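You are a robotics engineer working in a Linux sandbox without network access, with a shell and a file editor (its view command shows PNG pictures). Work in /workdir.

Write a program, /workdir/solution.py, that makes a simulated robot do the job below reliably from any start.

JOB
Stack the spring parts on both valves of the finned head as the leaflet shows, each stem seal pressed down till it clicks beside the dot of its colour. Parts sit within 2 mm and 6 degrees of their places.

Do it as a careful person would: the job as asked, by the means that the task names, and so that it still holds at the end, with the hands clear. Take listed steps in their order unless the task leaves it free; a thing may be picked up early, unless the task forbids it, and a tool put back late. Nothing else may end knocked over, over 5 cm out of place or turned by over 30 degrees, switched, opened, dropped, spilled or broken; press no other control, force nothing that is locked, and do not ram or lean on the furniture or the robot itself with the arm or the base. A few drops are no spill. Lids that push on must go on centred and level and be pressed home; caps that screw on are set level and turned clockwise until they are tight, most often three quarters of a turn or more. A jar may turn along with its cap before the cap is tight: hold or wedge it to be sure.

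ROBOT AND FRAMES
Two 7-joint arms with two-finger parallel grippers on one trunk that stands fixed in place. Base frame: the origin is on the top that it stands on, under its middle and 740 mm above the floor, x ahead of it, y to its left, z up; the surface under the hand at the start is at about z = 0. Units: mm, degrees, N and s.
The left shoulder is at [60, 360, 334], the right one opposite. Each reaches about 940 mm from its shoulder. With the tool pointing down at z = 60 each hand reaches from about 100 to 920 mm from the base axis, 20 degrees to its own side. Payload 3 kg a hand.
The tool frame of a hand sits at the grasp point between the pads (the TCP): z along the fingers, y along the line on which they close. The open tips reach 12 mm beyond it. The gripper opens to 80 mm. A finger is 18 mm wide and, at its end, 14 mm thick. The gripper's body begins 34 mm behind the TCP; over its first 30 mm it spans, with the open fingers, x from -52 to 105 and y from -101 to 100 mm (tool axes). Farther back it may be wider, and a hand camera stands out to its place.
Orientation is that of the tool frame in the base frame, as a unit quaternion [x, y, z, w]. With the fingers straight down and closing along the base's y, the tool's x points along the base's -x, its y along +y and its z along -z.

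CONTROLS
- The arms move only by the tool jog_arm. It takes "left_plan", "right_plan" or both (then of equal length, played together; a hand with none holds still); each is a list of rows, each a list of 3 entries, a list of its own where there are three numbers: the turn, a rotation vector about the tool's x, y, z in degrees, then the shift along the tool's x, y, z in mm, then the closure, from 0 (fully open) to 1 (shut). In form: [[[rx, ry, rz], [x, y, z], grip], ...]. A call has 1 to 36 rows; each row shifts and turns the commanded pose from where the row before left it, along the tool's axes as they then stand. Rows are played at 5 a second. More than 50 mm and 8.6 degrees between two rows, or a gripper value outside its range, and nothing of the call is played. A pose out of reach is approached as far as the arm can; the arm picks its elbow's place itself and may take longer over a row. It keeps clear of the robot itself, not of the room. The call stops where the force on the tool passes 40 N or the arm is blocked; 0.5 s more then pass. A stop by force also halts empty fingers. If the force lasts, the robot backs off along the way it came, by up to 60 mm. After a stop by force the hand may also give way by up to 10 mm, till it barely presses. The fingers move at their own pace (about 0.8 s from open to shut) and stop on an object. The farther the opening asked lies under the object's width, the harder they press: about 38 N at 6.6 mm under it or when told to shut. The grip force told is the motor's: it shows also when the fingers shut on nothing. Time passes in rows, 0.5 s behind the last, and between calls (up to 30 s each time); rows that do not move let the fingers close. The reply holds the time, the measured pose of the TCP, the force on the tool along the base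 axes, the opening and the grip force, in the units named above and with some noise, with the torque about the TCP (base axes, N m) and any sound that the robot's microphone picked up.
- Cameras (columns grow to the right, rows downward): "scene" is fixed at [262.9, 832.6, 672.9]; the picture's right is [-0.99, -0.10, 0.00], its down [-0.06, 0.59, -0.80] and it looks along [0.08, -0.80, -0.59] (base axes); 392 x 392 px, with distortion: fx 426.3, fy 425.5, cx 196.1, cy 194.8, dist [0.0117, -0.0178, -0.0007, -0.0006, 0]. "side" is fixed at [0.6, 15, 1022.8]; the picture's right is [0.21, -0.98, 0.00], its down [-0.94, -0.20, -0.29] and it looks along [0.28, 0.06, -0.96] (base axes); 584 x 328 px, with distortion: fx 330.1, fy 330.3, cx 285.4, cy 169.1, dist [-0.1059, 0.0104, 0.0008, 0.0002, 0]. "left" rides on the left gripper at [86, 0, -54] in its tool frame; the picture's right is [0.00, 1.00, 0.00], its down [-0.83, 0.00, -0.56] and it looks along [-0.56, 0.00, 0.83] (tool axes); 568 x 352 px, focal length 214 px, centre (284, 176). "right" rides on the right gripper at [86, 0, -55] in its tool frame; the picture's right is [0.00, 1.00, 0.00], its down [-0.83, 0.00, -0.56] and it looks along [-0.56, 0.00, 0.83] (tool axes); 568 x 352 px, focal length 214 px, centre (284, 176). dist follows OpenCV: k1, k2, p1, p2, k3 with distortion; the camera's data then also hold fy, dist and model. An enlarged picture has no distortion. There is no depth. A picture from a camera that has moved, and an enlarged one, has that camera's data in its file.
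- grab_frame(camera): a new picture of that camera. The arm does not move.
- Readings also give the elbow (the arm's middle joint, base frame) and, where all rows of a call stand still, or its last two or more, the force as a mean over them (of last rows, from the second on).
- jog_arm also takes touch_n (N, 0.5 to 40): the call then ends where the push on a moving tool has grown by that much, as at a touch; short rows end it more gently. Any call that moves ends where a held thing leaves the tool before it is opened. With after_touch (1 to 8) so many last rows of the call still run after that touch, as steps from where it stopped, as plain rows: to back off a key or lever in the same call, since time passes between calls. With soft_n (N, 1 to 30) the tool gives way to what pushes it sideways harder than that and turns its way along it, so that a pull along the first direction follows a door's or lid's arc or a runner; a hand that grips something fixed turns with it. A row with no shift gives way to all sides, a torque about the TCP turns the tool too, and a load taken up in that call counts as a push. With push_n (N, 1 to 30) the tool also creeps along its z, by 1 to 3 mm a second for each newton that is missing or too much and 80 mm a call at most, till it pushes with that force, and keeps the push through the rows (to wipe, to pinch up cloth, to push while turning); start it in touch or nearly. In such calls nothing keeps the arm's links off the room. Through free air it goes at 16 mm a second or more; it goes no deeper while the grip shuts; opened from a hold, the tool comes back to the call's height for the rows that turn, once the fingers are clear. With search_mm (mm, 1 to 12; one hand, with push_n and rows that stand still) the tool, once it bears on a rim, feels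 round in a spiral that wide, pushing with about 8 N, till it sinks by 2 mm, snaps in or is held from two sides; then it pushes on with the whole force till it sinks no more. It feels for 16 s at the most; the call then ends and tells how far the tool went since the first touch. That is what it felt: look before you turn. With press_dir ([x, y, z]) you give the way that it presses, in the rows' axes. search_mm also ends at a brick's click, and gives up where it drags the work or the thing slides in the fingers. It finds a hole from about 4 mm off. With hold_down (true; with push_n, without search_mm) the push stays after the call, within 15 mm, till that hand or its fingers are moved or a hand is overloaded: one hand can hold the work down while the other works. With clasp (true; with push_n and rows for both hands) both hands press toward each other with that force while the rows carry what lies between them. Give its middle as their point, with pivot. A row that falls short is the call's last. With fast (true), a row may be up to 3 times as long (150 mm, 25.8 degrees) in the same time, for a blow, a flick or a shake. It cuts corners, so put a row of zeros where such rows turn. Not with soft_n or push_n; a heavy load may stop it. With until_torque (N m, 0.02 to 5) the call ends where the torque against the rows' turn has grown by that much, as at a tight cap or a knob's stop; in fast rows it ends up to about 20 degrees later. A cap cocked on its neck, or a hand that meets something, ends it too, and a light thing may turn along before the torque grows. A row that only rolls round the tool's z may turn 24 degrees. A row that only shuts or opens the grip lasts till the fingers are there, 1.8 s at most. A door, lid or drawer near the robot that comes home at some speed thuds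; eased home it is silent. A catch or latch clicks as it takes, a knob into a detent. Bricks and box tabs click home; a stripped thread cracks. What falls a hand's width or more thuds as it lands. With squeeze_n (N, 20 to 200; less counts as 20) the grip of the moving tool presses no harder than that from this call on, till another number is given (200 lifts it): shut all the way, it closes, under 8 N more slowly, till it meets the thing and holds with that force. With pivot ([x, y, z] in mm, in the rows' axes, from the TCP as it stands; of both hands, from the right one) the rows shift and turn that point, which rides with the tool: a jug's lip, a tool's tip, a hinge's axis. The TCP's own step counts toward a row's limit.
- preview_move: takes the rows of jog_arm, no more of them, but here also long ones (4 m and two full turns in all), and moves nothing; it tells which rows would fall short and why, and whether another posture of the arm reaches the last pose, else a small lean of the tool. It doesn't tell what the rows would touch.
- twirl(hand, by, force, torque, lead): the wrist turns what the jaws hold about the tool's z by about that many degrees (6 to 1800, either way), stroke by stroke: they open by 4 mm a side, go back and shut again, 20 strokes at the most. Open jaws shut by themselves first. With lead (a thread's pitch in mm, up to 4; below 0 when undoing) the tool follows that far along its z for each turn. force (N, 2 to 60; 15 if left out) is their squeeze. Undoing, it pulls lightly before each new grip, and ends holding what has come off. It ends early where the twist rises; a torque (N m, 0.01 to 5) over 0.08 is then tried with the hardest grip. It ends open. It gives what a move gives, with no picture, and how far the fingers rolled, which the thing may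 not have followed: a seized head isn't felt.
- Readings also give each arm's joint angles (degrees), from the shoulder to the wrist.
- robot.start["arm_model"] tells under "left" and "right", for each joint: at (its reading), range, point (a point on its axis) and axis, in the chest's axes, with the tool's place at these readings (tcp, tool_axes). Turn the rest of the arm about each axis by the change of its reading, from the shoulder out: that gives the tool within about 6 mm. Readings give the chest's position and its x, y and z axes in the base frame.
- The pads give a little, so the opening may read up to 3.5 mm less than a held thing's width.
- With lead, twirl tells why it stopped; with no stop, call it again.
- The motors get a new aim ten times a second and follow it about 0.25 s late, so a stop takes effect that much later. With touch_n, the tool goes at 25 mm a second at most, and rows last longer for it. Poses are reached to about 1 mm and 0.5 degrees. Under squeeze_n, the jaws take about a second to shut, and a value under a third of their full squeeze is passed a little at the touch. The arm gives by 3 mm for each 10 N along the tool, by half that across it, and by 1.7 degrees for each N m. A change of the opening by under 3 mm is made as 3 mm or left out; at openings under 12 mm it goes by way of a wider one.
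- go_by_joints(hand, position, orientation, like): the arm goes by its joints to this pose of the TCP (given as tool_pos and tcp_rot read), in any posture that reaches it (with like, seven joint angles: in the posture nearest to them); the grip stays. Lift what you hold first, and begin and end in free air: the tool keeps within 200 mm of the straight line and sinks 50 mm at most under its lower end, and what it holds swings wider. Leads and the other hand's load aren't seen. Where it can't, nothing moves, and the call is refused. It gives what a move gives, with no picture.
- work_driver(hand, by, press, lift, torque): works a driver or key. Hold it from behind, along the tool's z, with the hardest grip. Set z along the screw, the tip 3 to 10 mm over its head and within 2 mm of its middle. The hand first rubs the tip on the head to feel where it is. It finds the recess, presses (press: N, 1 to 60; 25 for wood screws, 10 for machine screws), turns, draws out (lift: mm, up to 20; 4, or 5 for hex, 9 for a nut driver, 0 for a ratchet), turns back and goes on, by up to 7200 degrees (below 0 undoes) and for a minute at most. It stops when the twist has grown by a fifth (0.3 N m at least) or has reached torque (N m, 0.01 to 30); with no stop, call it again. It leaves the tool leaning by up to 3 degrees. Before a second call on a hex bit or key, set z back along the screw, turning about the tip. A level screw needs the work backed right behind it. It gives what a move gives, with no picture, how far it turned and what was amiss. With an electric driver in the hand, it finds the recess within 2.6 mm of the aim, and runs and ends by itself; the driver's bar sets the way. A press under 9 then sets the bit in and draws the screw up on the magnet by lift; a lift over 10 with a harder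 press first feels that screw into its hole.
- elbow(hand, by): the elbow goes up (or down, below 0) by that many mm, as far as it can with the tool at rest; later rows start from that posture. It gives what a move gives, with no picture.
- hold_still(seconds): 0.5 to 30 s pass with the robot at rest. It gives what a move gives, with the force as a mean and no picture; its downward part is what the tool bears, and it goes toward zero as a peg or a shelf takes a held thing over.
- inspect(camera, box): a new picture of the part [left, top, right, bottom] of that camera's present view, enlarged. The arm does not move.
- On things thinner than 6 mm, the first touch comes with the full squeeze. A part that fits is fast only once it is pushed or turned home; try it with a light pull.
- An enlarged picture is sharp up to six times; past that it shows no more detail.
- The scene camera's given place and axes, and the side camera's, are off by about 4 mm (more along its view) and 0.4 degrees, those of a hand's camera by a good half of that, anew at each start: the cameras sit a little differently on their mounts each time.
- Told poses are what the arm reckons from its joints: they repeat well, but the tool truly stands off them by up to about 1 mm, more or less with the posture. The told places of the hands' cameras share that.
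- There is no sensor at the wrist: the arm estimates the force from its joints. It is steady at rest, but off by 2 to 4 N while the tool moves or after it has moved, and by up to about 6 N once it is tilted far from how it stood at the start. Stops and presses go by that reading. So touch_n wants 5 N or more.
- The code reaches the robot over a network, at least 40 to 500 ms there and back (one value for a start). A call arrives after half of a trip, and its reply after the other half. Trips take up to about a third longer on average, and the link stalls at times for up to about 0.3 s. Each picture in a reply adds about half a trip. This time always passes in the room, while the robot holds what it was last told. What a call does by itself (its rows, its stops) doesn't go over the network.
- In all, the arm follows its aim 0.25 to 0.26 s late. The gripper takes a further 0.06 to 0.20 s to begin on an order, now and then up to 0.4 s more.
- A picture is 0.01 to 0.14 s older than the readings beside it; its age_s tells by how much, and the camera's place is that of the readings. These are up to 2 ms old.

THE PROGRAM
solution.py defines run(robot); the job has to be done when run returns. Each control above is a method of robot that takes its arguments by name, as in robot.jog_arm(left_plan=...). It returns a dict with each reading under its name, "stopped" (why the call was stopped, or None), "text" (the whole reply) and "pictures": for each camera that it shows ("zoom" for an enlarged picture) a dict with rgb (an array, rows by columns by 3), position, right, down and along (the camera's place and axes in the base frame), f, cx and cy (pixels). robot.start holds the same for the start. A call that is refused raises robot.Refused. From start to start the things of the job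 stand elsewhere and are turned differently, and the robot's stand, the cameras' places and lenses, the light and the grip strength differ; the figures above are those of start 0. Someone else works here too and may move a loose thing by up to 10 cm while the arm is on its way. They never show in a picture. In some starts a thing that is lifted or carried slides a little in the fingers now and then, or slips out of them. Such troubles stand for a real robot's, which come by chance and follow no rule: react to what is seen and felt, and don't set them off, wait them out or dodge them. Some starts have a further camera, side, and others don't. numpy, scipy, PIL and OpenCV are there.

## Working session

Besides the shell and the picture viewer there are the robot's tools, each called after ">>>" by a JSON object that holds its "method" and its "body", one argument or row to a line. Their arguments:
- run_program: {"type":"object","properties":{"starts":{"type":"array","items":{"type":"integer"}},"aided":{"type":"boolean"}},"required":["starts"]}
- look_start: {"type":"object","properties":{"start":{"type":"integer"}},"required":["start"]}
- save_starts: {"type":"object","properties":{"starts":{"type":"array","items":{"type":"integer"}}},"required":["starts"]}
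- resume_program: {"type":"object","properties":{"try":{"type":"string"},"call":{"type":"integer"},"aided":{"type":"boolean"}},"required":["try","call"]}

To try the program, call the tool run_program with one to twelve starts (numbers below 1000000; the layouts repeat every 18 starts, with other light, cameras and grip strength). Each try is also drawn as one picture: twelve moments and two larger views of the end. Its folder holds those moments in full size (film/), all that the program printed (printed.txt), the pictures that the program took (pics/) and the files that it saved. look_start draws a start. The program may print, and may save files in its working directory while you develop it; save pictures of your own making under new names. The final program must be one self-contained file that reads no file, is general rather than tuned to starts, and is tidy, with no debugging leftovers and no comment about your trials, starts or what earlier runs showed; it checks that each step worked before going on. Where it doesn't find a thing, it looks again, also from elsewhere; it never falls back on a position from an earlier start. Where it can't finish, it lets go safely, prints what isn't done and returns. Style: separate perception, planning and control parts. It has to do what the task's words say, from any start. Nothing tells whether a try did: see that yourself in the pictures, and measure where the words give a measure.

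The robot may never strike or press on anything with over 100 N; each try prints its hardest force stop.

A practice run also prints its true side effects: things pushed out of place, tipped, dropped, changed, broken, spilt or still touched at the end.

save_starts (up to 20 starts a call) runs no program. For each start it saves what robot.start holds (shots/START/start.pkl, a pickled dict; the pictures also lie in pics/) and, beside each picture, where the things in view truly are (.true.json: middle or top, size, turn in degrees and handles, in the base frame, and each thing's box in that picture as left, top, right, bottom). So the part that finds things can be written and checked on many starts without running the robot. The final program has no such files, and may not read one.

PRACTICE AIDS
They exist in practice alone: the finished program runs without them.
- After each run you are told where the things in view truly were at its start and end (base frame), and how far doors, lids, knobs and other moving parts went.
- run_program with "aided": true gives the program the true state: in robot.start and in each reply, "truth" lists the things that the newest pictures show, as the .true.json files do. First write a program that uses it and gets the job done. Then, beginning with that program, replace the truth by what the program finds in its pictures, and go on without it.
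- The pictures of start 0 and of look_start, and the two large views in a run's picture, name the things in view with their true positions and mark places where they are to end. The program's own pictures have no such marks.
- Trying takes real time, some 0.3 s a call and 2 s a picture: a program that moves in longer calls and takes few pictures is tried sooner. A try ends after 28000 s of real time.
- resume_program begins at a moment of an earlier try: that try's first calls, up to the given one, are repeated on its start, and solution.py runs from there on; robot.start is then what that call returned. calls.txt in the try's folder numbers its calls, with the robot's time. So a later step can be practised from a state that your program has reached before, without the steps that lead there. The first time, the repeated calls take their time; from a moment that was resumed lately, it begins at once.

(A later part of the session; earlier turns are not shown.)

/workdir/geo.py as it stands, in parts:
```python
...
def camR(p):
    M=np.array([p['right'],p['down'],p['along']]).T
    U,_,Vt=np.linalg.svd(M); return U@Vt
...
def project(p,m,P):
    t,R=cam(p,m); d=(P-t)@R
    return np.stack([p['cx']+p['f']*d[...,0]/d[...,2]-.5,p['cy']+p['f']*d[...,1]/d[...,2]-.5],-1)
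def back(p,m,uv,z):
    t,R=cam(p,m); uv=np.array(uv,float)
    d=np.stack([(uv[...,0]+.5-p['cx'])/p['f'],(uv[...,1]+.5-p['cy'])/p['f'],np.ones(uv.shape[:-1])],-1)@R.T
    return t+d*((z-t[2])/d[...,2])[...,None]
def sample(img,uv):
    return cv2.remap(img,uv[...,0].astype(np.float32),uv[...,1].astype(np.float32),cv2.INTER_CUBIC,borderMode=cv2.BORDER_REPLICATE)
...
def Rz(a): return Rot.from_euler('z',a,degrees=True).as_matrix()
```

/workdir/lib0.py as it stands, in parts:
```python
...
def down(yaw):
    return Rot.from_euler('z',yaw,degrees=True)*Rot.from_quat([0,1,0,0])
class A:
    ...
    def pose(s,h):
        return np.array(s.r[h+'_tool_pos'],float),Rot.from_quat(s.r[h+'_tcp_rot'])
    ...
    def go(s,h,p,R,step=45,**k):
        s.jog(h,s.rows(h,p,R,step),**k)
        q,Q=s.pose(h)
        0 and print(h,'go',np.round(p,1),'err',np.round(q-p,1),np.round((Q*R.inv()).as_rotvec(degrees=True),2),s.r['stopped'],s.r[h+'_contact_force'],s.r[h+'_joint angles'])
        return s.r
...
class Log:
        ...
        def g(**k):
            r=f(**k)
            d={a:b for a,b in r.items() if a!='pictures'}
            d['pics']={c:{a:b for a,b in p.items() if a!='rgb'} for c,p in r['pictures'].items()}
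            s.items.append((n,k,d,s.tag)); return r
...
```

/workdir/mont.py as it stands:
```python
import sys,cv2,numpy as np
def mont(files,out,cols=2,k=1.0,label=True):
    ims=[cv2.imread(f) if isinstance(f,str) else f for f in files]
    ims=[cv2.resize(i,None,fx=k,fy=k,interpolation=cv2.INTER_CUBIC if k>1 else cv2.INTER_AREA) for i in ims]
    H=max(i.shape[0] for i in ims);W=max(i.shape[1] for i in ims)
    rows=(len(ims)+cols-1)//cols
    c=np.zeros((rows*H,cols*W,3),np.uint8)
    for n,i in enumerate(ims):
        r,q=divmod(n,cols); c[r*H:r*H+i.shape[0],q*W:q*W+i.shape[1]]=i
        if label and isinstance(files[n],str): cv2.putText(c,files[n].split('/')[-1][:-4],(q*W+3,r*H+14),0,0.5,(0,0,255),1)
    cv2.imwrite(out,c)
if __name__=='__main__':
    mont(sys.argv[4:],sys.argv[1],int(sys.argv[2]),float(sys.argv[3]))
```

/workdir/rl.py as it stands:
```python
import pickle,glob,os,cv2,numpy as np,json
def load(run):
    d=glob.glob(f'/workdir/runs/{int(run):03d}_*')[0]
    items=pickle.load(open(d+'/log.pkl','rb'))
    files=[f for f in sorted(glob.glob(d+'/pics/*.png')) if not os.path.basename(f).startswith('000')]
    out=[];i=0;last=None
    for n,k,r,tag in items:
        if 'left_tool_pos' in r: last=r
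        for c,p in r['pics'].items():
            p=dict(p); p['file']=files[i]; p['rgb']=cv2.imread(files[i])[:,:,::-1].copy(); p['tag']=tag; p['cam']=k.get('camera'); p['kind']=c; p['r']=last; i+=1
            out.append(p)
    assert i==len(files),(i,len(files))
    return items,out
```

>>> {"method": "run_program", "body": {
  "starts": [0,3,6,9,13,15],
  "aided": true
}}

```text
start 0: the program crashed; ended at 62 s after 62 calls; force stops 2, the hardest at 40 N; side effects: pressed on stock rack with the arm or base; picture: runs/009_start0/film.png
truly, at the start (base frame, mm): finned head middle [193.0, 26.0, 54.0], turned 162.0 degrees; spring seat middle [222.0, 205.0, 16.0], turned -90.0 degrees; inner spring middle [229.0, -141.0, 23.0], turned -98.0 degrees; outer spring middle [220.0, -210.0, 25.0], turned -98.0 degrees; spring retainer middle [222.0, 315.0, 16.0], turned -90.0 degrees; spring seat middle [278.0, 205.0, 16.0], turned -90.0 degrees; inner spring middle [285.0, -149.0, 23.0], turned -98.0 degrees; outer spring middle [275.0, -218.0, 25.0], turned -98.0 degrees; spring retainer middle [278.0, 315.0, 16.0], turned -90.0 degrees; green stem seal middle [222.0, 260.0, 11.0], turned -90.0 degrees; red stem seal middle [278.0, 260.0, 11.0], turned -90.0 degrees; spring leaflet middle [516.0, 94.0, 133.0], turned -73.0 degrees; seal tray middle [250.0, 260.0, 9.0], turned -90.0 degrees
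truly, at the end (base frame, mm): finned head middle [193.0, 26.0, 54.0], turned 162.0 degrees; spring seat middle [222.0, 205.0, 16.0], turned -90.0 degrees; inner spring middle [229.0, -141.0, 23.0], turned -98.0 degrees; outer spring middle [220.0, -210.0, 25.0], turned -98.0 degrees; spring retainer middle [222.0, 315.0, 16.0], turned -90.0 degrees; spring seat middle [278.0, 205.0, 16.0], turned -90.0 degrees; inner spring middle [285.0, -149.0, 23.0], turned -98.0 degrees; outer spring middle [275.0, -218.0, 25.0], turned -98.0 degrees; spring retainer middle [278.0, 315.0, 16.0], turned -90.0 degrees; green stem seal middle [222.0, 260.0, 11.0], turned -90.0 degrees; red stem seal middle [278.0, 260.0, 11.0], turned -90.0 degrees; spring tray middle [252.0, -180.0, 8.0], turned -98.0 degrees; spring leaflet middle [516.0, 94.0, 133.0], turned -73.0 degrees; seal tray middle [250.0, 260.0, 9.0], turned -90.0 degrees
Traceback (most recent call last):
  File "solution.py", line 120, in run
    park(h)
    ~~~~^^^
  File "solution.py", line 96, in park
    a.r=robot.go_by_joints(hand=h,position=list(p),orientation=list(Rot.from_matrix(R).as_quat()),like=[20,-30,-20,110,-10,100,0])
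        ~~~~~~~~~~~~~~~~~~^^^^^^^^^^^^^^^^^^^^^^^^^^^^^^^^^^^^^^^^^^^^^^^^^^^^^^^^^^^^^^^^^^^^^^^^^^^^^^^^^^^^^^^^^^^^^^^^^^^^^^^^
  File "solution.py", line 71, in g
    r=f(**k)
Refused: it found no way there; nothing moved

start 3: the program ran to its end; ended at 86 s after 62 calls; force stops 0; side effects: none; picture: runs/009_start3/film.png
truly, at the start (base frame, mm): finned head middle [321.0, -95.0, 54.0], turned -22.0 degrees; spring seat middle [276.0, 55.0, 16.0], turned -87.0 degrees; inner spring middle [270.0, -305.0, 23.0], turned -76.0 degrees; outer spring middle [287.0, -373.0, 25.0], turned -76.0 degrees; spring retainer middle [271.0, 165.0, 16.0], turned -87.0 degrees; spring seat middle [332.0, 57.0, 16.0], turned -87.0 degrees; inner spring middle [325.0, -292.0, 23.0], turned -76.0 degrees; outer spring middle [342.0, -360.0, 25.0], turned -76.0 degrees; spring retainer middle [327.0, 167.0, 16.0], turned -87.0 degrees; green stem seal middle [273.0, 110.0, 11.0], turned -87.0 degrees; red stem seal middle [329.0, 112.0, 11.0], turned -87.0 degrees; spring leaflet middle [561.0, -68.0, 133.0], turned -80.0 degrees; spring tray middle [306.0, -332.0, 8.0], turned -76.0 degrees; seal tray middle [301.0, 111.0, 9.0], turned -87.0 degrees
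truly, at the end (base frame, mm): finned head middle [321.0, -95.0, 54.0], turned -22.0 degrees; spring seat middle [276.0, 55.0, 16.0], turned -87.0 degrees; inner spring middle [270.0, -305.0, 23.0], turned -76.0 degrees; outer spring middle [287.0, -373.0, 25.0], turned -76.0 degrees; spring retainer middle [271.0, 165.0, 16.0], turned -87.0 degrees; spring seat middle [332.0, 57.0, 16.0], turned -87.0 degrees; inner spring middle [325.0, -292.0, 23.0], turned -76.0 degrees; outer spring middle [342.0, -360.0, 25.0], turned -76.0 degrees; spring retainer middle [327.0, 167.0, 16.0], turned -87.0 degrees; green stem seal middle [273.0, 110.0, 11.0], turned -87.0 degrees; red stem seal middle [329.0, 112.0, 11.0], turned -87.0 degrees

start 6: the program ran to its end; ended at 81 s after 62 calls; force stops 0; side effects: none; picture: runs/009_start6/film.png
truly, at the start (base frame, mm): finned head middle [309.0, -42.0, 54.0], turned 90.0 degrees; spring seat middle [222.0, 105.0, 16.0], turned -90.0 degrees; inner spring middle [229.0, -308.0, 23.0], turned -55.0 degrees; outer spring middle [270.0, -365.0, 25.0], turned -55.0 degrees; spring retainer middle [222.0, 215.0, 16.0], turned -90.0 degrees; spring seat middle [278.0, 105.0, 16.0], turned -90.0 degrees; inner spring middle [275.0, -275.0, 23.0], turned -55.0 degrees; outer spring middle [316.0, -333.0, 25.0], turned -55.0 degrees; spring retainer middle [278.0, 215.0, 16.0], turned -90.0 degrees; green stem seal middle [222.0, 160.0, 11.0], turned -90.0 degrees; red stem seal middle [278.0, 160.0, 11.0], turned -90.0 degrees; spring leaflet middle [536.0, -36.0, 133.0], turned -100.0 degrees; spring tray middle [272.0, -320.0, 8.0], turned -55.0 degrees; seal tray middle [250.0, 160.0, 9.0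], turned -90.0 degrees
truly, at the end (base frame, mm): finned head middle [309.0, -42.0, 54.0], turned 90.0 degrees; spring seat middle [222.0, 105.0, 16.0], turned -90.0 degrees; inner spring middle [229.0, -308.0, 23.0], turned -55.0 degrees; outer spring middle [270.0, -365.0, 25.0], turned -55.0 degrees; spring retainer middle [222.0, 215.0, 16.0], turned -90.0 degrees; spring seat middle [278.0, 105.0, 16.0], turned -90.0 degrees; inner spring middle [275.0, -275.0, 23.0], turned -55.0 degrees; outer spring middle [316.0, -333.0, 25.0], turned -55.0 degrees; spring retainer middle [278.0, 215.0, 16.0], turned -90.0 degrees; green stem seal middle [222.0, 160.0, 11.0], turned -90.0 degrees; red stem seal middle [278.0, 160.0, 11.0], turned -90.0 degrees

start 9: the program ran to its end; ended at 92 s after 62 calls; force stops 0; side effects: none; picture: runs/009_start9/film.png
truly, at the start (base frame, mm): finned head middle [171.0, -98.0, 54.0], turned -166.0 degrees; spring seat middle [222.0, 55.0, 16.0], turned -90.0 degrees; inner spring middle [225.0, -312.0, 23.0], turned -101.0 degrees; outer spring middle [212.0, -381.0, 25.0], turned -101.0 degrees; spring retainer middle [222.0, 165.0, 16.0], turned -90.0 degrees; spring seat middle [278.0, 55.0, 16.0], turned -90.0 degrees; inner spring middle [280.0, -323.0, 23.0], turned -101.0 degrees; outer spring middle [267.0, -392.0, 25.0], turned -101.0 degrees; spring retainer middle [278.0, 165.0, 16.0], turned -90.0 degrees; green stem seal middle [222.0, 110.0, 11.0], turned -90.0 degrees; red stem seal middle [278.0, 110.0, 11.0], turned -90.0 degrees; spring leaflet middle [541.0, -98.0, 133.0], turned -86.0 degrees; spring tray middle [246.0, -352.0, 8.0], turned -101.0 degrees
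truly, at the end (base frame, mm): finned head middle [171.0, -98.0, 54.0], turned -166.0 degrees; spring seat middle [222.0, 55.0, 16.0], turned -90.0 degrees; inner spring middle [225.0, -312.0, 23.0], turned -101.0 degrees; outer spring middle [212.0, -381.0, 25.0], turned -101.0 degrees; spring retainer middle [222.0, 165.0, 16.0], turned -90.0 degrees; spring seat middle [278.0, 55.0, 16.0], turned -90.0 degrees; inner spring middle [280.0, -323.0, 23.0], turned -101.0 degrees; outer spring middle [267.0, -392.0, 25.0], turned -101.0 degrees; spring retainer middle [278.0, 165.0, 16.0], turned -90.0 degrees; green stem seal middle [222.0, 110.0, 11.0], turned -90.0 degrees; red stem seal middle [278.0, 110.0, 11.0], turned -90.0 degrees

start 13: the program ran to its end; ended at 65 s after 62 calls; force stops 0; side effects: none; picture: runs/009_start13/film.png
truly, at the start (base frame, mm): finned head middle [185.0, -19.0, 54.0], turned -90.0 degrees; spring seat middle [222.0, 155.0, 16.0], turned -90.0 degrees; inner spring middle [199.0, -207.0, 23.0], turned -92.0 degrees; outer spring middle [196.0, -277.0, 25.0], turned -92.0 degrees; spring retainer middle [222.0, 265.0, 16.0], turned -90.0 degrees; spring seat middle [278.0, 155.0, 16.0], turned -90.0 degrees; inner spring middle [255.0, -210.0, 23.0], turned -92.0 degrees; outer spring middle [252.0, -280.0, 25.0], turned -92.0 degrees; spring retainer middle [278.0, 265.0, 16.0], turned -90.0 degrees; spring leaflet middle [477.0, -84.0, 133.0], turned -84.0 degrees; seal tray middle [250.0, 210.0, 9.0], turned -90.0 degrees
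truly, at the end (base frame, mm): finned head middle [273.0, -65.0, 54.0], turned -90.0 degrees; spring seat middle [222.0, 155.0, 16.0], turned -90.0 degrees; inner spring middle [199.0, -207.0, 23.0], turned -92.0 degrees; outer spring middle [196.0, -277.0, 25.0], turned -92.0 degrees; spring retainer middle [222.0, 265.0, 16.0], turned -90.0 degrees; spring seat middle [278.0, 155.0, 16.0], turned -90.0 degrees; inner spring middle [255.0, -210.0, 23.0], turned -92.0 degrees; outer spring middle [252.0, -280.0, 25.0], turned -92.0 degrees; spring retainer middle [278.0, 265.0, 16.0], turned -90.0 degrees; green stem seal middle [222.0, 210.0, 11.0], turned -90.0 degrees; red stem seal middle [278.0, 210.0, 11.0], turned -90.0 degrees; spring leaflet middle [481.0, -81.0, 133.0], turned -85.0 degrees; spring tray middle [226.0, -244.0, 8.0], turned -92.0 degrees

start 15: the program ran to its end; ended at 86 s after 62 calls; force stops 0; side effects: none; picture: runs/009_start15/film.png
truly, at the start (base frame, mm): finned head middle [330.0, -39.0, 54.0], turned -175.0 degrees; spring seat middle [283.0, 98.0, 16.0], turned -81.0 degrees; inner spring middle [284.0, -267.0, 23.0], turned -78.0 degrees; outer spring middle [299.0, -336.0, 25.0], turned -78.0 degrees; spring retainer middle [267.0, 207.0, 16.0], turned -81.0 degrees; spring seat middle [339.0, 107.0, 16.0], turned -81.0 degrees; inner spring middle [339.0, -255.0, 23.0], turned -78.0 degrees; outer spring middle [354.0, -324.0, 25.0], turned -78.0 degrees; spring retainer middle [322.0, 215.0, 16.0], turned -81.0 degrees; spring leaflet middle [539.0, -65.0, 133.0], turned -93.0 degrees; spring tray middle [319.0, -296.0, 8.0], turned -78.0 degrees; seal tray middle [303.0, 157.0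, 9.0], turned -81.0 degrees
truly, at the end (base frame, mm): finned head middle [330.0, -39.0, 54.0], turned -175.0 degrees; spring seat middle [283.0, 98.0, 16.0], turned -81.0 degrees; inner spring middle [284.0, -267.0, 23.0], turned -78.0 degrees; outer spring middle [299.0, -336.0, 25.0], turned -78.0 degrees; spring retainer middle [267.0, 207.0, 16.0], turned -81.0 degrees; spring seat middle [339.0, 107.0, 16.0], turned -81.0 degrees; inner spring middle [339.0, -255.0, 23.0], turned -78.0 degrees; outer spring middle [354.0, -324.0, 25.0], turned -78.0 degrees; spring retainer middle [322.0, 215.0, 16.0], turned -81.0 degrees; green stem seal middle [275.0, 152.0, 11.0], turned -81.0 degrees; red stem seal middle [330.0, 161.0, 11.0], turned -81.0 degrees
```

```bash
cd /workdir; tail -8 runs/009_start0/calls.txt | tr '\n' ';'; sed -n 28,36p runs/009_start0/calls.txt | tr '\n' ';'; python3 - <<'E'
import mont,glob
f=sorted(glob.glob('runs/009_start0/film/*.png')); print(f)
mont.mont([f[5],f[6],f[7],f[11]]+['runs/009_start0/pics/000_side.png','shots/14/pics/000_side.png','shots/3/pics/000_side.png','shots/6/pics/000_side.png'],'v/a.png',4,0.8)
E
```

```text
54 55.7 s inspect;55 57.0 s jog_arm;56 57.1 s inspect;57 58.5 s jog_arm;58 58.6 s inspect;59 60.1 s jog_arm;60 61.0 s jog_arm;61 61.9 s jog_arm;28 27.5 s inspect;29 28.8 s jog_arm;30 28.9 s inspect;31 30.6 s jog_arm;32 31.4 s jog_arm;33 32.2 s jog_arm;34 35.5 s go_by_joints;35 38.6 s jog_arm;36 38.7 s grab_frame;['runs/009_start0/film/00_0s.png', 'runs/009_start0/film/01_5s.png', 'runs/009_start0/film/02_11s.png', 'runs/009_start0/film/03_17s.png', 'runs/009_start0/film/04_25s.png', 'runs/009_start0/film/05_31s.png', 'runs/009_start0/film/06_39s.png', 'runs/009_start0/film/07_45s.png', 'runs/009_start0/film/08_50s.png',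 'runs/009_start0/film/09_55s.png', 'runs/009_start0/film/10_61s.png', 'runs/009_start0/film/11_62s.png']
```

View /workdir/v/a.png

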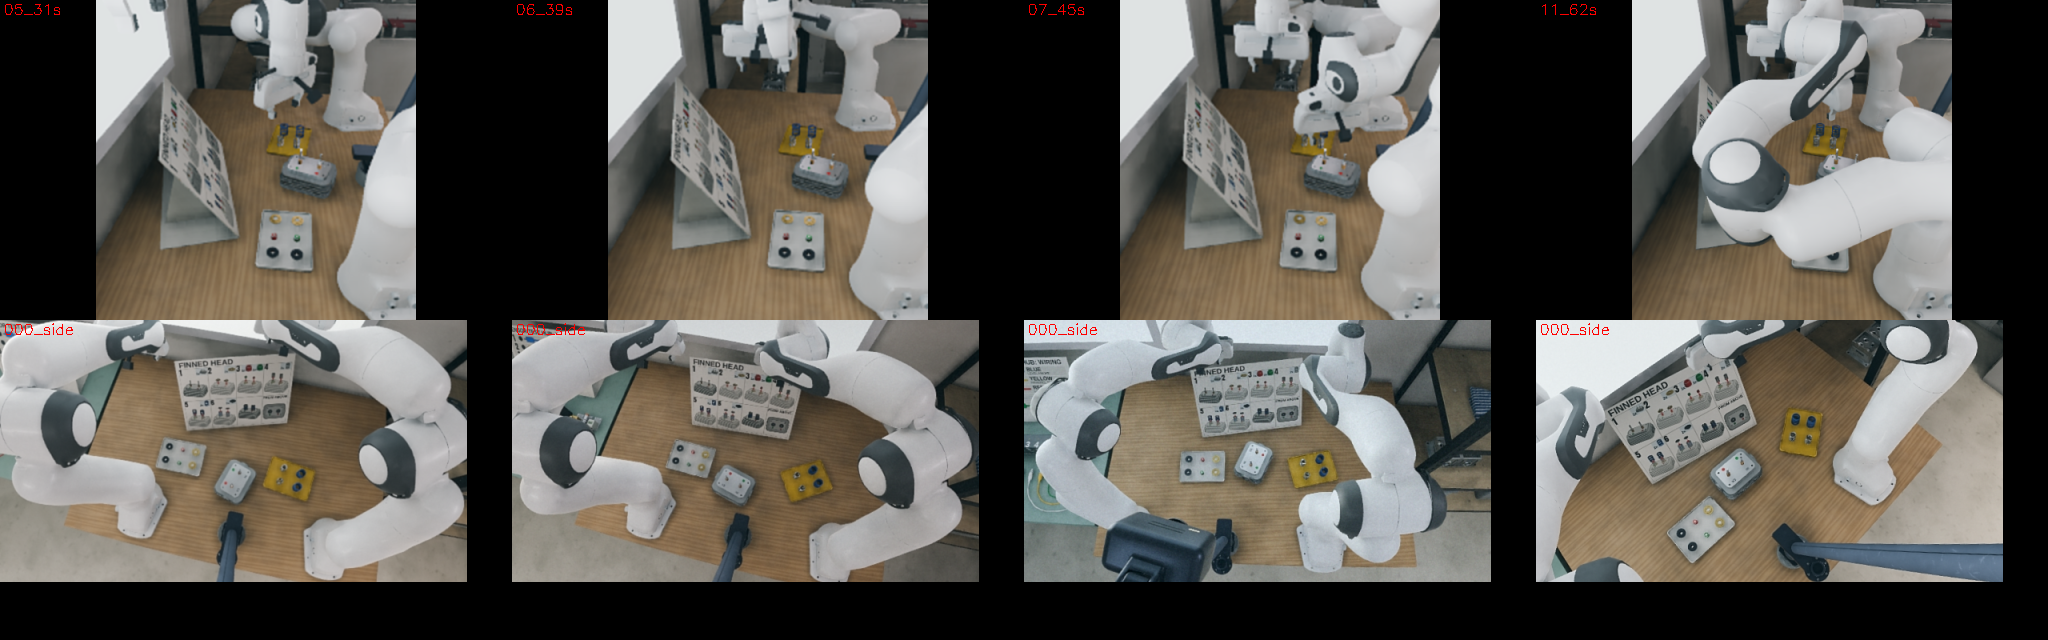

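```bash
cd /workdir; sed -i "s#def load(run):#def load(run,start='*'):#; s#{int(run):03d}_\*#{int(run):03d}_start{start}#" rl.py; python3 - <<'E'
import rl,numpy as np
from scipy.spatial.transform import Rotation as Rot
for s in (9,13):
    it,P=rl.load(9,s)
    for n,k,r,tag in it:
        if n in('jog_arm','go_by_joints'):
            h=k.get('hand') or ('left' if 'left_plan' in k else 'right')
            if s==9 and h=='left' or 'finger' in tag and n=='jog_arm' and len(k[h+'_plan'])==1: continue
            R=Rot.from_quat(r[h+'_tcp_rot']).as_matrix()
            print(s,n[:3],h[0],np.round(r[h+'_tool_pos']),round(np.degrees(np.arctan2(-R[1,0],-R[0,0]))),np.round(r[h+'_joint angles']),np.round(r[h+'_elbow']),r['time'],(r['stopped'] or '')[:50])
E
```

```text
9 jog r [ 525. -364.  400.] 0 [ -1. -17.   1. 127.   0.  70.  -1.] [  47. -359.  660.] 2.3 
9 jog r [290.   0. 360.] 0 [ 19. -21.  31. 132.  20.  76.  41.] [   1. -335.  654.] 10.1 
9 jog r [280. -20. 220.] 0 [ 19. -18.  39. 152.  17.  43.  44.] [   7. -323.  654.] 13.2 
9 jog r [165. -73. 148.] 0 [ 36. -25.  44. 171.  34.  32.  48.] [ -40. -360.  645.] 15.5 
9 jog r [175. -44. 151.] 70 [ 43. -17.  32. 167.  18.  29. -13.] [  12. -346.  657.] 19.0 
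9 jog r [165. -73. 150.] 140 [ 58. -21.  16. 173.  12.  28. -79.] [  20. -381.  657.] 22.7 
9 jog r [164. -72. 150.] -160 [  67.  -20.    4.  173.    2.   28. -131.] [  42. -388.  659.] 26.1 
9 jog r [267. -33. 227.] -39 [ 144.  -98.  -73.  148.  -80.  106. -209.] [ 361. -484.  312.] 32.0 
9 jog r [267. -33. 227.] -39 [ 144.  -98.  -73.  148.  -80.  106. -209.] [ 361. -484.  312.] 33.0 
9 jog r [267. -33. 228.] -39 [ 144.  -98.  -72.  148.  -80.  106. -209.] [ 362. -483.  314.] 41.8 
9 jog r [267. -35. 230.] -39 [ 144.  -99.  -72.  148.  -80.  107. -209.] [ 361. -484.  310.] 42.8 
9 go_ r [ 434. -423.  573.] 1 [ 21. -30. -21. 110. -10. 100.   1.] [ -16. -421.  646.] 49.0 
13 jog l [559. 290. 400.] 0 [  4. -10.   3. 120.   1.  70.   8.] [ 86. 353. 660.] 1.2 
13 jog r [ 600. -118.  400.] 0 [ 20.   6.   5. 102.  -0.  73.  25.] [ 164. -316.  641.] 2.1 
13 jog l [449. 401. 480.] 0 [ -0. -30.  -4. 127.  -2.  83.  -4.] [-29. 366. 648.] 3.5 
13 go_ l [434. 424. 573.] -1 [ 20. -30. -20. 110. -10. 100.   0.] [-16. 418. 646.] 4.9 
13 jog r [290.  -0. 360.] 0 [ 33. -19.  19. 132.  16.  74.  44.] [  21. -353.  658.] 7.2 
13 jog r [280. -20. 221.] 0 [ 32. -16.  26. 153.  11.  42.  49.] [  27. -338.  658.] 8.9 
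13 jog r [159. -20. 149.] 0 [ 40. -14.  38. 164.  17.  28.  62.] [  18. -330.  656.] 10.4 
13 jog r [169.   9. 150.] 70 [ 47.  -8.  28. 159.   8.  28.  -3.] [  52. -311.  657.] 13.0 
13 jog r [159. -19. 150.] 140 [ 57. -12.  19. 164.   8.  28. -72.] [  43. -337.  659.] 15.6 
13 jog r [159. -19. 150.] -160 [  65.  -12.   10.  164.    5.   27. -129.] [  54. -340.  660.] 18.0 
13 jog r [266. -19. 226.] -38 [ 147.  -99.  -73.  146.  -81.  107. -209.] [ 368. -466.  309.] 22.5 
13 jog r [266. -19. 227.] -38 [ 147.  -99.  -73.  146.  -81.  107. -209.] [ 368. -466.  310.] 23.2 
13 jog r [266. -19. 228.] -38 [ 147.  -99.  -73.  146.  -80.  107. -209.] [ 368. -466.  311.] 28.3 
13 jog r [266. -22. 231.] -38 [ 147.  -98.  -72.  146.  -80.  107. -209.] [ 368. -467.  314.] 29.1 
13 go_ r [ 420. -201.  356.] -137 [ 113.  -77.  -57.  137.  -60.  106. -147.] [ 240. -608.  447.] 32.9 stopped (right hand): the arm was blocked (forearm
13 jog l [290.  -1. 361.] 0 [ 34. -18.  18. 132.  15.  74.  45.] [ 24. 354. 659.] 36.0 
13 jog l [280. -20. 220.] 0 [ 34. -10.  27. 147.   7.  42.  55.] [ 56. 318. 658.] 37.4 
13 jog l [247. -65. 150.] 0 [ 35.   5.  31. 144.  -5.  32.  70.] [117. 269. 642.] 38.5 
13 jog l [257. -94. 150.] -70 [ 29.  11.  36. 138. -12.  34.   4.] [144. 257. 632.] 41.1 
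13 jog l [248. -65. 150.] -140 [ 19.   6.  46. 144.  -9.  31. -67.] [128. 274. 642.] 43.8 
13 jog l [248. -65. 150.] 160 [  12.    8.   53.  144.  -12.   32. -125.] [135. 277. 641.] 46.1 
13 jog l [286. -31. 227.] 39 [ -24.   99.  106.  137.  -84.  108. -209.] [380. 418. 309.] 51.6 
13 jog l [286. -31. 227.] 39 [ -24.   99.  106.  137.  -84.  108. -209.] [380. 418. 309.] 52.4 
13 jog l [284. -31. 229.] 39 [ -24.   99.  107.  137.  -84.  108. -208.] [381. 417. 311.] 57.5 
13 jog l [285. -28. 231.] 39 [ -25.   99.  107.  137.  -83.  108. -209.] [380. 420. 311.] 58.3 
13 go_ l [435. 424. 574.] -1 [ 20. -30. -20. 110. -10. 100.  -0.] [-16. 418. 646.] 64.8 
```

```bash
cd /workdir; cat > t_o.py <<'E'
from geo import *
import pickle,mont,rl
ims=[]
for s in (0,14):
    p=pickle.load(open(f'shots/{s}/start.pkl','rb'))['pictures']['side']
    X,Y=np.meshgrid(np.arange(900,-300,-2.5),np.arange(700,-900,-2.5),indexing='ij')
    W=np.stack([X,Y,0*X],-1); d=(W-p['position'])@camR(p); x=d[...,:2]/d[...,2:]; r2=(x**2).sum(-1,keepdims=True); x=x*(1+p['dist'][0]*r2+p['dist'][1]*r2**2)
    im=sample(p['rgb'],x*p['f']+[p['cx'],p['cy']])[:,:,::-1].copy()
    for y in (-400,-500,-600,-700): cv2.line(im,(int((700-y)/2.5),0),(int((700-y)/2.5),479),(0,0,255))
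    for x in (0,600,700): cv2.line(im,(0,int((900-x)/2.5)),(639,int((900-x)/2.5)),(0,0,255))
    ims.append(im)
it,P=rl.load(9,13)
ims+=[P[0]['file'],P[1]['file']]
it,P=rl.load(9,15)
ims+=[P[0]['file'],P[2]['file']]
ims+=[p['file'] for p in P if 'finger' in p['tag']][:3]
mont.mont(ims,'v/a.png',3,1)
E
python3 t_o.py
```

```text
(no output)
```

View /workdir/v/a.png

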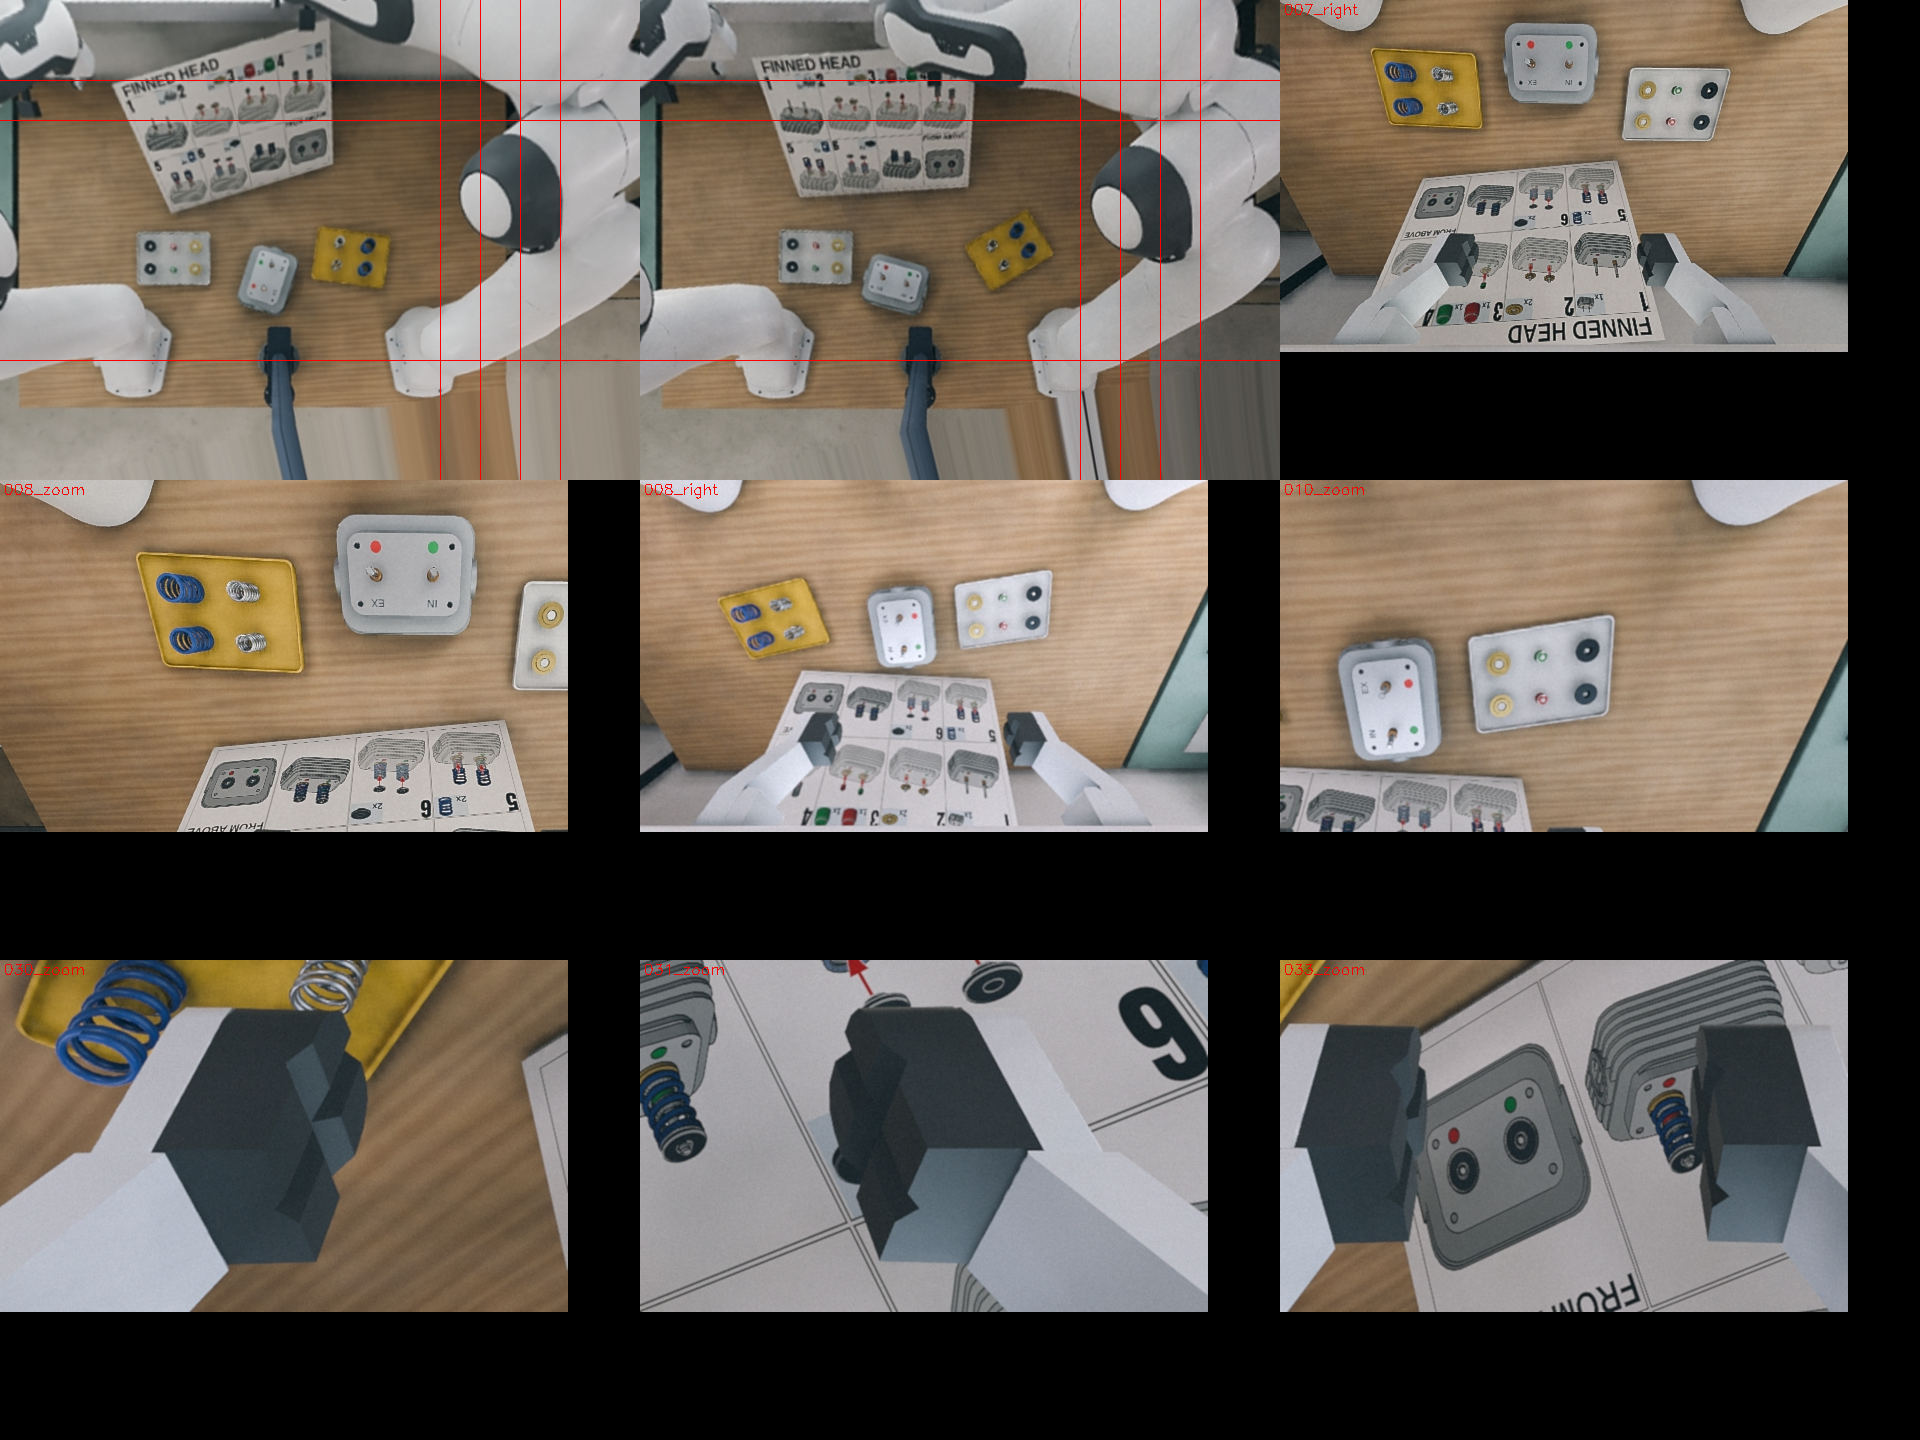

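```bash
cd /workdir; cat > t_ba2.py <<'E'
from geo import *
import rl,sys,mont
def calib(Z,sig=.1):
    obs=[]
    for p in Z:
        im=p['rgb'].astype(np.float32); r,g,b=im[...,0],im[...,1],im[...,2]
        p['rg']=cv2.GaussianBlur(r-g,(0,0),.8)
        for j,mask in enumerate(((r-g>50)&(abs(g-b)<25),(g-r>30))):
            n,lab,st,ce=cv2.connectedComponentsWithStats(mask.astype(np.uint8))
            for i in range(1,n):
                if st[i,4]<200: continue
                pts=np.argwhere(lab==i)[:,::-1]; W=back(p,np.zeros(6),pts,58)[:,:2]
                ev=np.sqrt(np.linalg.eigvalsh(np.cov(W.T)))*2
                if ev[0]>0.93*ev[1] and 4.5<ev[0]<6: obs.append((p,j,ce[i],W.mean(0),ev))
    D=[np.mean([o[3] for o in obs if o[1]==j],0) for j in (0,1)]
    u=D[0]-D[1]
    def dot(x,j): return np.r_[x[6:8],58.1]+Rz(x[8])@[29-58*j,0,0]
    def res(x): return np.r_[np.concatenate([(project(o[0],x[:6],dot(x,o[1]))-o[2])*130/o[0]['f']/sig for o in obs]),x[:3]/2.5,x[3:6]/.25]
    s=least_squares(res,np.r_[np.zeros(6),(D[0]+D[1])/2,np.degrees(np.arctan2(u[1],u[0]))])
    return s.x,len(obs),np.sqrt((s.fun[:-6]**2).mean())*sig,np.sqrt(np.diag(np.linalg.inv(s.jac.T@s.jac)))
def toolR(p,h):
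    a=np.arctan2(.5634,.8262); C=np.array([[0,1,0],[-np.cos(a),0,-np.sin(a)],[-np.sin(a),0,np.cos(a)]]).T
    return camR(p)@C.T
if __name__=='__main__':
  ims=[]
  for s in (3,6,9,13,15):
    it,P=rl.load(9,s)
    for h in ('right','left'):
        Z=[p for p in P if p['kind']=='zoom' and p['cam']==h and p['tag'][len(h)].isdigit()]
        try: x,n,rms,sd=calib(Z)
        except Exception as e: print(s,h,'fail'); continue
        out=[]
        for p in [p for p in P if p['tag']==h+'finger0']:
            R=toolR(p,h); t=np.array(p['r'][h+'_tool_pos']); nom=R.T@(p['position']-t)
            # front-face ortho at x=9
            sg=-1 if p['cx']>284 else 1
            Y,Zz=np.meshgrid(np.arange(35,65,.1)*sg,np.arange(18,-12,-.1))
            W=t+np.stack([0*Y+9,Y,Zz],-1)@R.T
            im=sample(p['rgb'],project(p,x[:6],W)); g=im.astype(float).mean(2)
            col=g[:,100:130].mean(1); d=col[4:]-col[:-4]; zt=18-.1*(d[:100].argmin()+2)
            row=g[120:160].mean(0); d=row[4:]-row[:-4]; yt=35+.1*(d[100:].argmax()+102)
            out+=[zt,yt]
            if h=='right' and s in(3,6,9):
                im=im[:,:,::-1].copy()
                for k in range(0,300,50): cv2.line(im,(k,0),(k,299),(0,255,255)); cv2.line(im,(0,k+30),(299,k+30),(0,255,255))
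                ims.append(im)
        print(s,h,n,round(rms,3),np.round(x[:6],2),np.round(sd[:6],2),np.round(nom,1),np.round(out,1))
  mont.mont(ims,'v/a.png',6,1)
E
python3 t_ba2.py
```

```text
3 right 8 0.074 [ 0.07  1.81  1.31  0.07 -0.07  0.07] [0.61 0.53 0.26 0.18 0.2  0.17] [ 85.2   0.  -54.3] [ 9.9 49.1  9.8 49.1]
3 left 7 0.068 [-2.78  0.66 -1.39  0.12  0.05 -0.24] [0.6  0.6  0.3  0.19 0.2  0.19] [ 85.   -0.1 -54.5] [ 8.1 49.   8.4 48.5]
6 right 8 0.041 [-1.21 -1.81  0.6   0.08  0.23 -0.25] [0.53 0.63 0.24 0.21 0.18 0.19] [ 86.2  -0.1 -54.5] [ 9.7 49.4 10.3 49.9]
6 left 8 0.071 [ 1.37 -0.83  0.19  0.07 -0.1   0.21] [0.53 0.62 0.23 0.21 0.18 0.19] [ 86.2   0.3 -54.6] [ 9.7 49.4  9.1 49.7]
9 right 8 0.061 [ 0.35  0.72 -3.21 -0.07  0.05 -0.04] [0.61 0.57 0.28 0.19 0.2  0.18] [ 86.1   0.4 -54.7] [ 9.3 48.9  9.5 49.8]
9 left 8 0.029 [ 1.16  0.03 -4.69 -0.   -0.04  0.04] [0.63 0.56 0.28 0.18 0.21 0.17] [ 85.3   0.9 -54.5] [ 9.2 48.6  8.8 49.6]
13 right 2 0.011 [-0.01  1.38 -2.01 -0.06 -0.02 -0.02] [2.5  2.12 1.58 0.24 0.25 0.25] [ 85.5  -0.4 -54.7] [ 8.4 52.2 12.6 45.3]
13 left 7 0.054 [ 1.21 -0.41 -0.67 -0.   -0.06  0.04] [0.54 0.65 0.27 0.22 0.18 0.19] [ 86.   -0.5 -54.4] [ 9.6 49.7  9.8 49.4]
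15 right 8 0.064 [ 0.69  2.14 -0.42 -0.09 -0.06  0.11] [0.6  0.55 0.27 0.18 0.2  0.18] [ 85.7  -0.5 -55.1] [ 8.6 49.6  8.7 48.6]
15 left 8 0.041 [-0.63  1.07  3.4   0.02  0.01 -0.08] [0.59 0.52 0.26 0.17 0.2  0.17] [ 85.9  -0.5 -54.6] [ 9.5 50.3  9.1 48.5]
```

View /workdir/v/a.png

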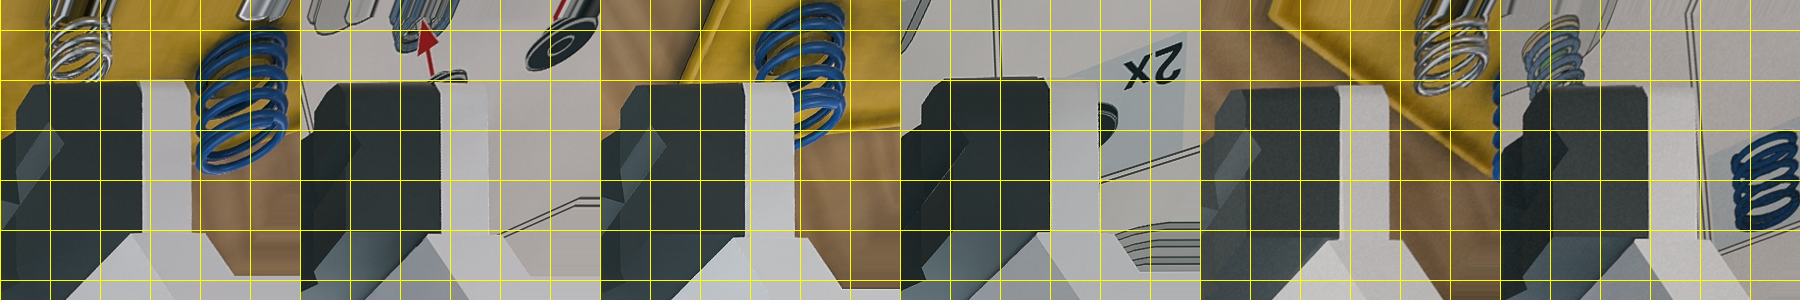

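```bash
cd /workdir; cat > t_n.py <<'E'
from geo import *
import pickle,rl
for h in ('left','right'):
  o=[]
  for s in range(18):
    st=pickle.load(open(f'shots/{s}/start.pkl','rb')); p=st['pictures'][h]
    R=np.array(st['arm_model'][h]['tool_axes']).T; R2=Rot.from_quat(st[h+'_tcp_rot']).as_matrix()
    M=R.T@camR(p)
    o.append(np.r_[R2.T@(p['position']-st[h+'_tool_pos']),M[:,0],M[:,2],p['f']])
  o=np.array(o); print(h,np.round(o.mean(0),4),'\n',np.round(o.std(0),4)); print(np.round(o[:6,:3],1).tolist())
it,P=rl.load(8)
for h in ('left','right'):
  o=[]
  for p in P:
    if p['kind']==h:
        R=Rot.from_quat(p['r'][h+'_tcp_rot']).as_matrix(); M=R.T@camR(p); o.append(np.r_[R.T@(p['position']-p['r'][h+'_tool_pos']),M[:,0],M[:,2]])
  print(np.round(np.array(o),3)[:,[0,1,2,3,5,6,7]])
print([ (p['kind'],p['position']) for p in P[1:5]])
E
python3 t_n.py
```

```text
left [ 8.55789e+01  8.45000e-02 -5.44699e+01 -0.00000e+00  1.00000e+00
  4.00000e-04 -5.62400e-01 -3.00000e-04  8.26900e-01  2.14200e+02] 
 [0.4757 0.4338 0.1373 0.001  0.     0.001  0.0007 0.001  0.0005 0.    ]
[[85.6, 0.4, -54.5], [85.1, -0.6, -54.4], [85.4, 0.2, -54.3], [85.0, 0.4, -54.5], [86.0, 0.5, -54.4], [85.8, -0.9, -54.5]]
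right [ 8.55824e+01 -2.80000e-03 -5.47800e+01 -0.00000e+00  1.00000e+00
  3.00000e-04 -5.62400e-01 -3.00000e-04  8.26900e-01  2.14200e+02] 
 [0.3452 0.3379 0.1151 0.001  0.     0.001  0.0008 0.001  0.0005 0.    ]
[[85.6, 0.4, -54.8], [85.9, -0.6, -54.9], [85.3, -0.1, -54.7], [85.2, -0.2, -54.7], [85.8, 0.3, -54.6], [85.9, -0.4, -54.9]]
[[ 8.5099e+01  4.6100e-01 -5.4501e+01 -1.0000e-03  2.0000e-03 -5.6300e-01
  -3.0000e-03]
 [ 8.5400e+01  4.8200e-01 -5.4602e+01  1.0000e-03  0.0000e+00 -5.6300e-01
   0.0000e+00]
 [ 8.6043e+01  3.7600e-01 -5.4538e+01  5.0000e-03  1.0000e-03 -5.6200e-01
   2.0000e-03]
 [ 8.6099e+01  4.6100e-01 -5.4565e+01  2.0000e-03  0.0000e+00 -5.6300e-01
   1.0000e-03]
 [ 8.5500e+01 -8.6000e-02 -5.3956e+01  3.0000e-03 -2.0000e-03 -5.6400e-01
   4.0000e-03]
 [ 8.6176e+01 -5.4800e-01 -5.4491e+01  3.0000e-03 -1.0000e-03 -5.6300e-01
   2.0000e-03]
 [ 8.6018e+01 -5.4900e-01 -5.4226e+01 -1.0000e-03 -1.0000e-03 -5.6500e-01
   0.0000e+00]
 [ 8.6217e+01  1.1040e+00 -5.4322e+01  2.0000e-03  2.0000e-03 -5.6500e-01
  -1.0000e-03]
 [ 8.4816e+01  1.1330e+00 -5.4371e+01 -1.0000e-03  2.0000e-03 -5.6300e-01
  -2.0000e-03]]
[[ 8.5211e+01  3.1900e-01 -5.5031e+01  2.0000e-03 -0.0000e+00 -5.6400e-01
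   1.0000e-03]
 [ 8.5410e+01 -7.0000e-03 -5.4629e+01  3.0000e-03 -1.0000e-03 -5.6400e-01
   3.0000e-03]
 [ 8.5292e+01  4.2000e-02 -5.5109e+01  0.0000e+00  1.0000e-03 -5.6100e-01
  -1.0000e-03]
 [ 8.5600e+01 -3.9200e-01 -5.4868e+01 -2.0000e-03  1.0000e-03 -5.6000e-01
  -2.0000e-03]
 [ 8.5766e+01 -8.4700e-01 -5.4700e+01  3.0000e-03 -1.0000e-03 -5.6200e-01
   3.0000e-03]
 [ 8.5923e+01  1.3300e-01 -5.5200e+01 -0.0000e+00 -1.0000e-03 -5.6300e-01
   1.0000e-03]
 [ 8.5899e+01 -6.9100e-01 -5.5299e+01  3.0000e-03 -3.0000e-03 -5.6300e-01
   4.0000e-03]
 [ 8.5819e+01 -4.8300e-01 -5.4921e+01  3.0000e-03  1.0000e-03 -5.6200e-01
   1.0000e-03]
 [ 8.5391e+01  2.7000e-02 -5.4572e+01  3.0000e-03  2.0000e-03 -5.6300e-01
  -0.0000e+00]]
[('right', array([229.1,   0.4, 190. ])), ('zoom', array([229. ,   0.4, 190. ])), ('zoom', array([229. ,   0.3, 189.9])), ('zoom', array([229. ,   0.3, 189.9]))]
```

```bash
cd /workdir; cat lib0.py > solution.py; cat >> solution.py <<'E'
def run(robot):
    a=A(robot)
    for h in ('left','right'):
        p,R=a.pose(h); a.go(h,[p[0],p[1],400],R)
    a.go('left',[500,380,500],down(0))
    h='right'
    f=open('res.txt','w')
    def tc():
        p=robot.grab_frame(camera=h)['pictures'][h]
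        M=np.array([p['right'],p['down'],p['along']]).T
        an=np.arctan2(.5624,.8269); C=np.array([[0,1,0],[-np.cos(an),0,-np.sin(an)],[-np.sin(an),0,np.cos(an)]]).T
        R=M@C.T
        return p['position']-R@[85.6,0,-54.7],R
    for P,y in (([300,0,300],0),([300,0,150],0),([300,0,150],60),([300,0,150],120),([300,0,150],60),([260,200,150],60),([260,200,100],0),([260,200.5,100],0),([260.5,200.5,100],0),([260.5,200.5,95],0)):
        P=np.array(P,float)
        a.go(h,P,down(y)); p1,R1=a.pose(h); c1,Q1=tc()
        a.r=robot.hold_still(seconds=1); p2,R2=a.pose(h); c2,Q2=tc()
        a.r=robot.hold_still(seconds=2); p3,R3=a.pose(h); c3,Q3=tc()
        e=lambda R:np.round(Rot.from_matrix(R@down(y).as_matrix().T).as_rotvec(degrees=True),2)
        print(P,y,'tool',np.round(p1-P,1),np.round(p2-P,1),np.round(p3-P,1),'cam',np.round(c1-P,1),np.round(c2-P,1),np.round(c3-P,1),e(R1.as_matrix()),e(Q1),e(Q3),file=f)
    f.close()
E
```

```text
(no output)
```

>>> {"method": "run_program", "body": {
  "starts": [2]
}}

```text
start 2: the program ran to its end; ended at 76 s after 63 calls; force stops 0; side effects: none; picture: runs/010_start2/film.png
truly, at the start (base frame, mm): finned head middle [314.0, 0.0, 54.0], turned -151.0 degrees; spring seat middle [272.0, 155.0, 16.0], turned -90.0 degrees; inner spring middle [270.0, -237.0, 23.0], turned -80.0 degrees; outer spring middle [282.0, -306.0, 25.0], turned -80.0 degrees; spring retainer middle [272.0, 265.0, 16.0], turned -90.0 degrees; spring seat middle [328.0, 155.0, 16.0], turned -90.0 degrees; inner spring middle [325.0, -227.0, 23.0], turned -80.0 degrees; outer spring middle [337.0, -296.0, 25.0], turned -80.0 degrees; spring retainer middle [328.0, 265.0, 16.0], turned -90.0 degrees; green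 stem seal middle [272.0, 210.0, 11.0], turned -90.0 degrees; red stem seal middle [328.0, 210.0, 11.0], turned -90.0 degrees; spring leaflet middle [548.0, -49.0, 133.0], turned -88.0 degrees; spring tray middle [304.0, -267.0, 8.0], turned -80.0 degrees; seal tray middle [300.0, 210.0, 9.0], turned -90.0 degrees
truly, at the end (base frame, mm): finned head middle [314.0, 0.0, 54.0], turned -151.0 degrees; spring seat middle [272.0, 155.0, 16.0], turned -90.0 degrees; inner spring middle [270.0, -237.0, 23.0], turned -80.0 degrees; outer spring middle [282.0, -306.0, 25.0], turned -80.0 degrees; spring retainer middle [272.0, 265.0, 16.0], turned -90.0 degrees; spring seat middle [328.0, 155.0, 16.0], turned -90.0 degrees; inner spring middle [325.0, -227.0, 23.0], turned -80.0 degrees; outer spring middle [337.0, -296.0, 25.0], turned -80.0 degrees; spring retainer middle [328.0, 265.0, 16.0], turned -90.0 degrees; green stem seal middle [272.0, 210.0, 11.0], turned -90.0 degrees; red stem seal middle [328.0, 210.0, 11.0], turned -90.0 degrees; seal tray middle [300.0, 210.0, 9.0], turned -90.0 degrees; spring leaflet middle [548.0, -49.0, 133.0], turned -88.0 degrees
```

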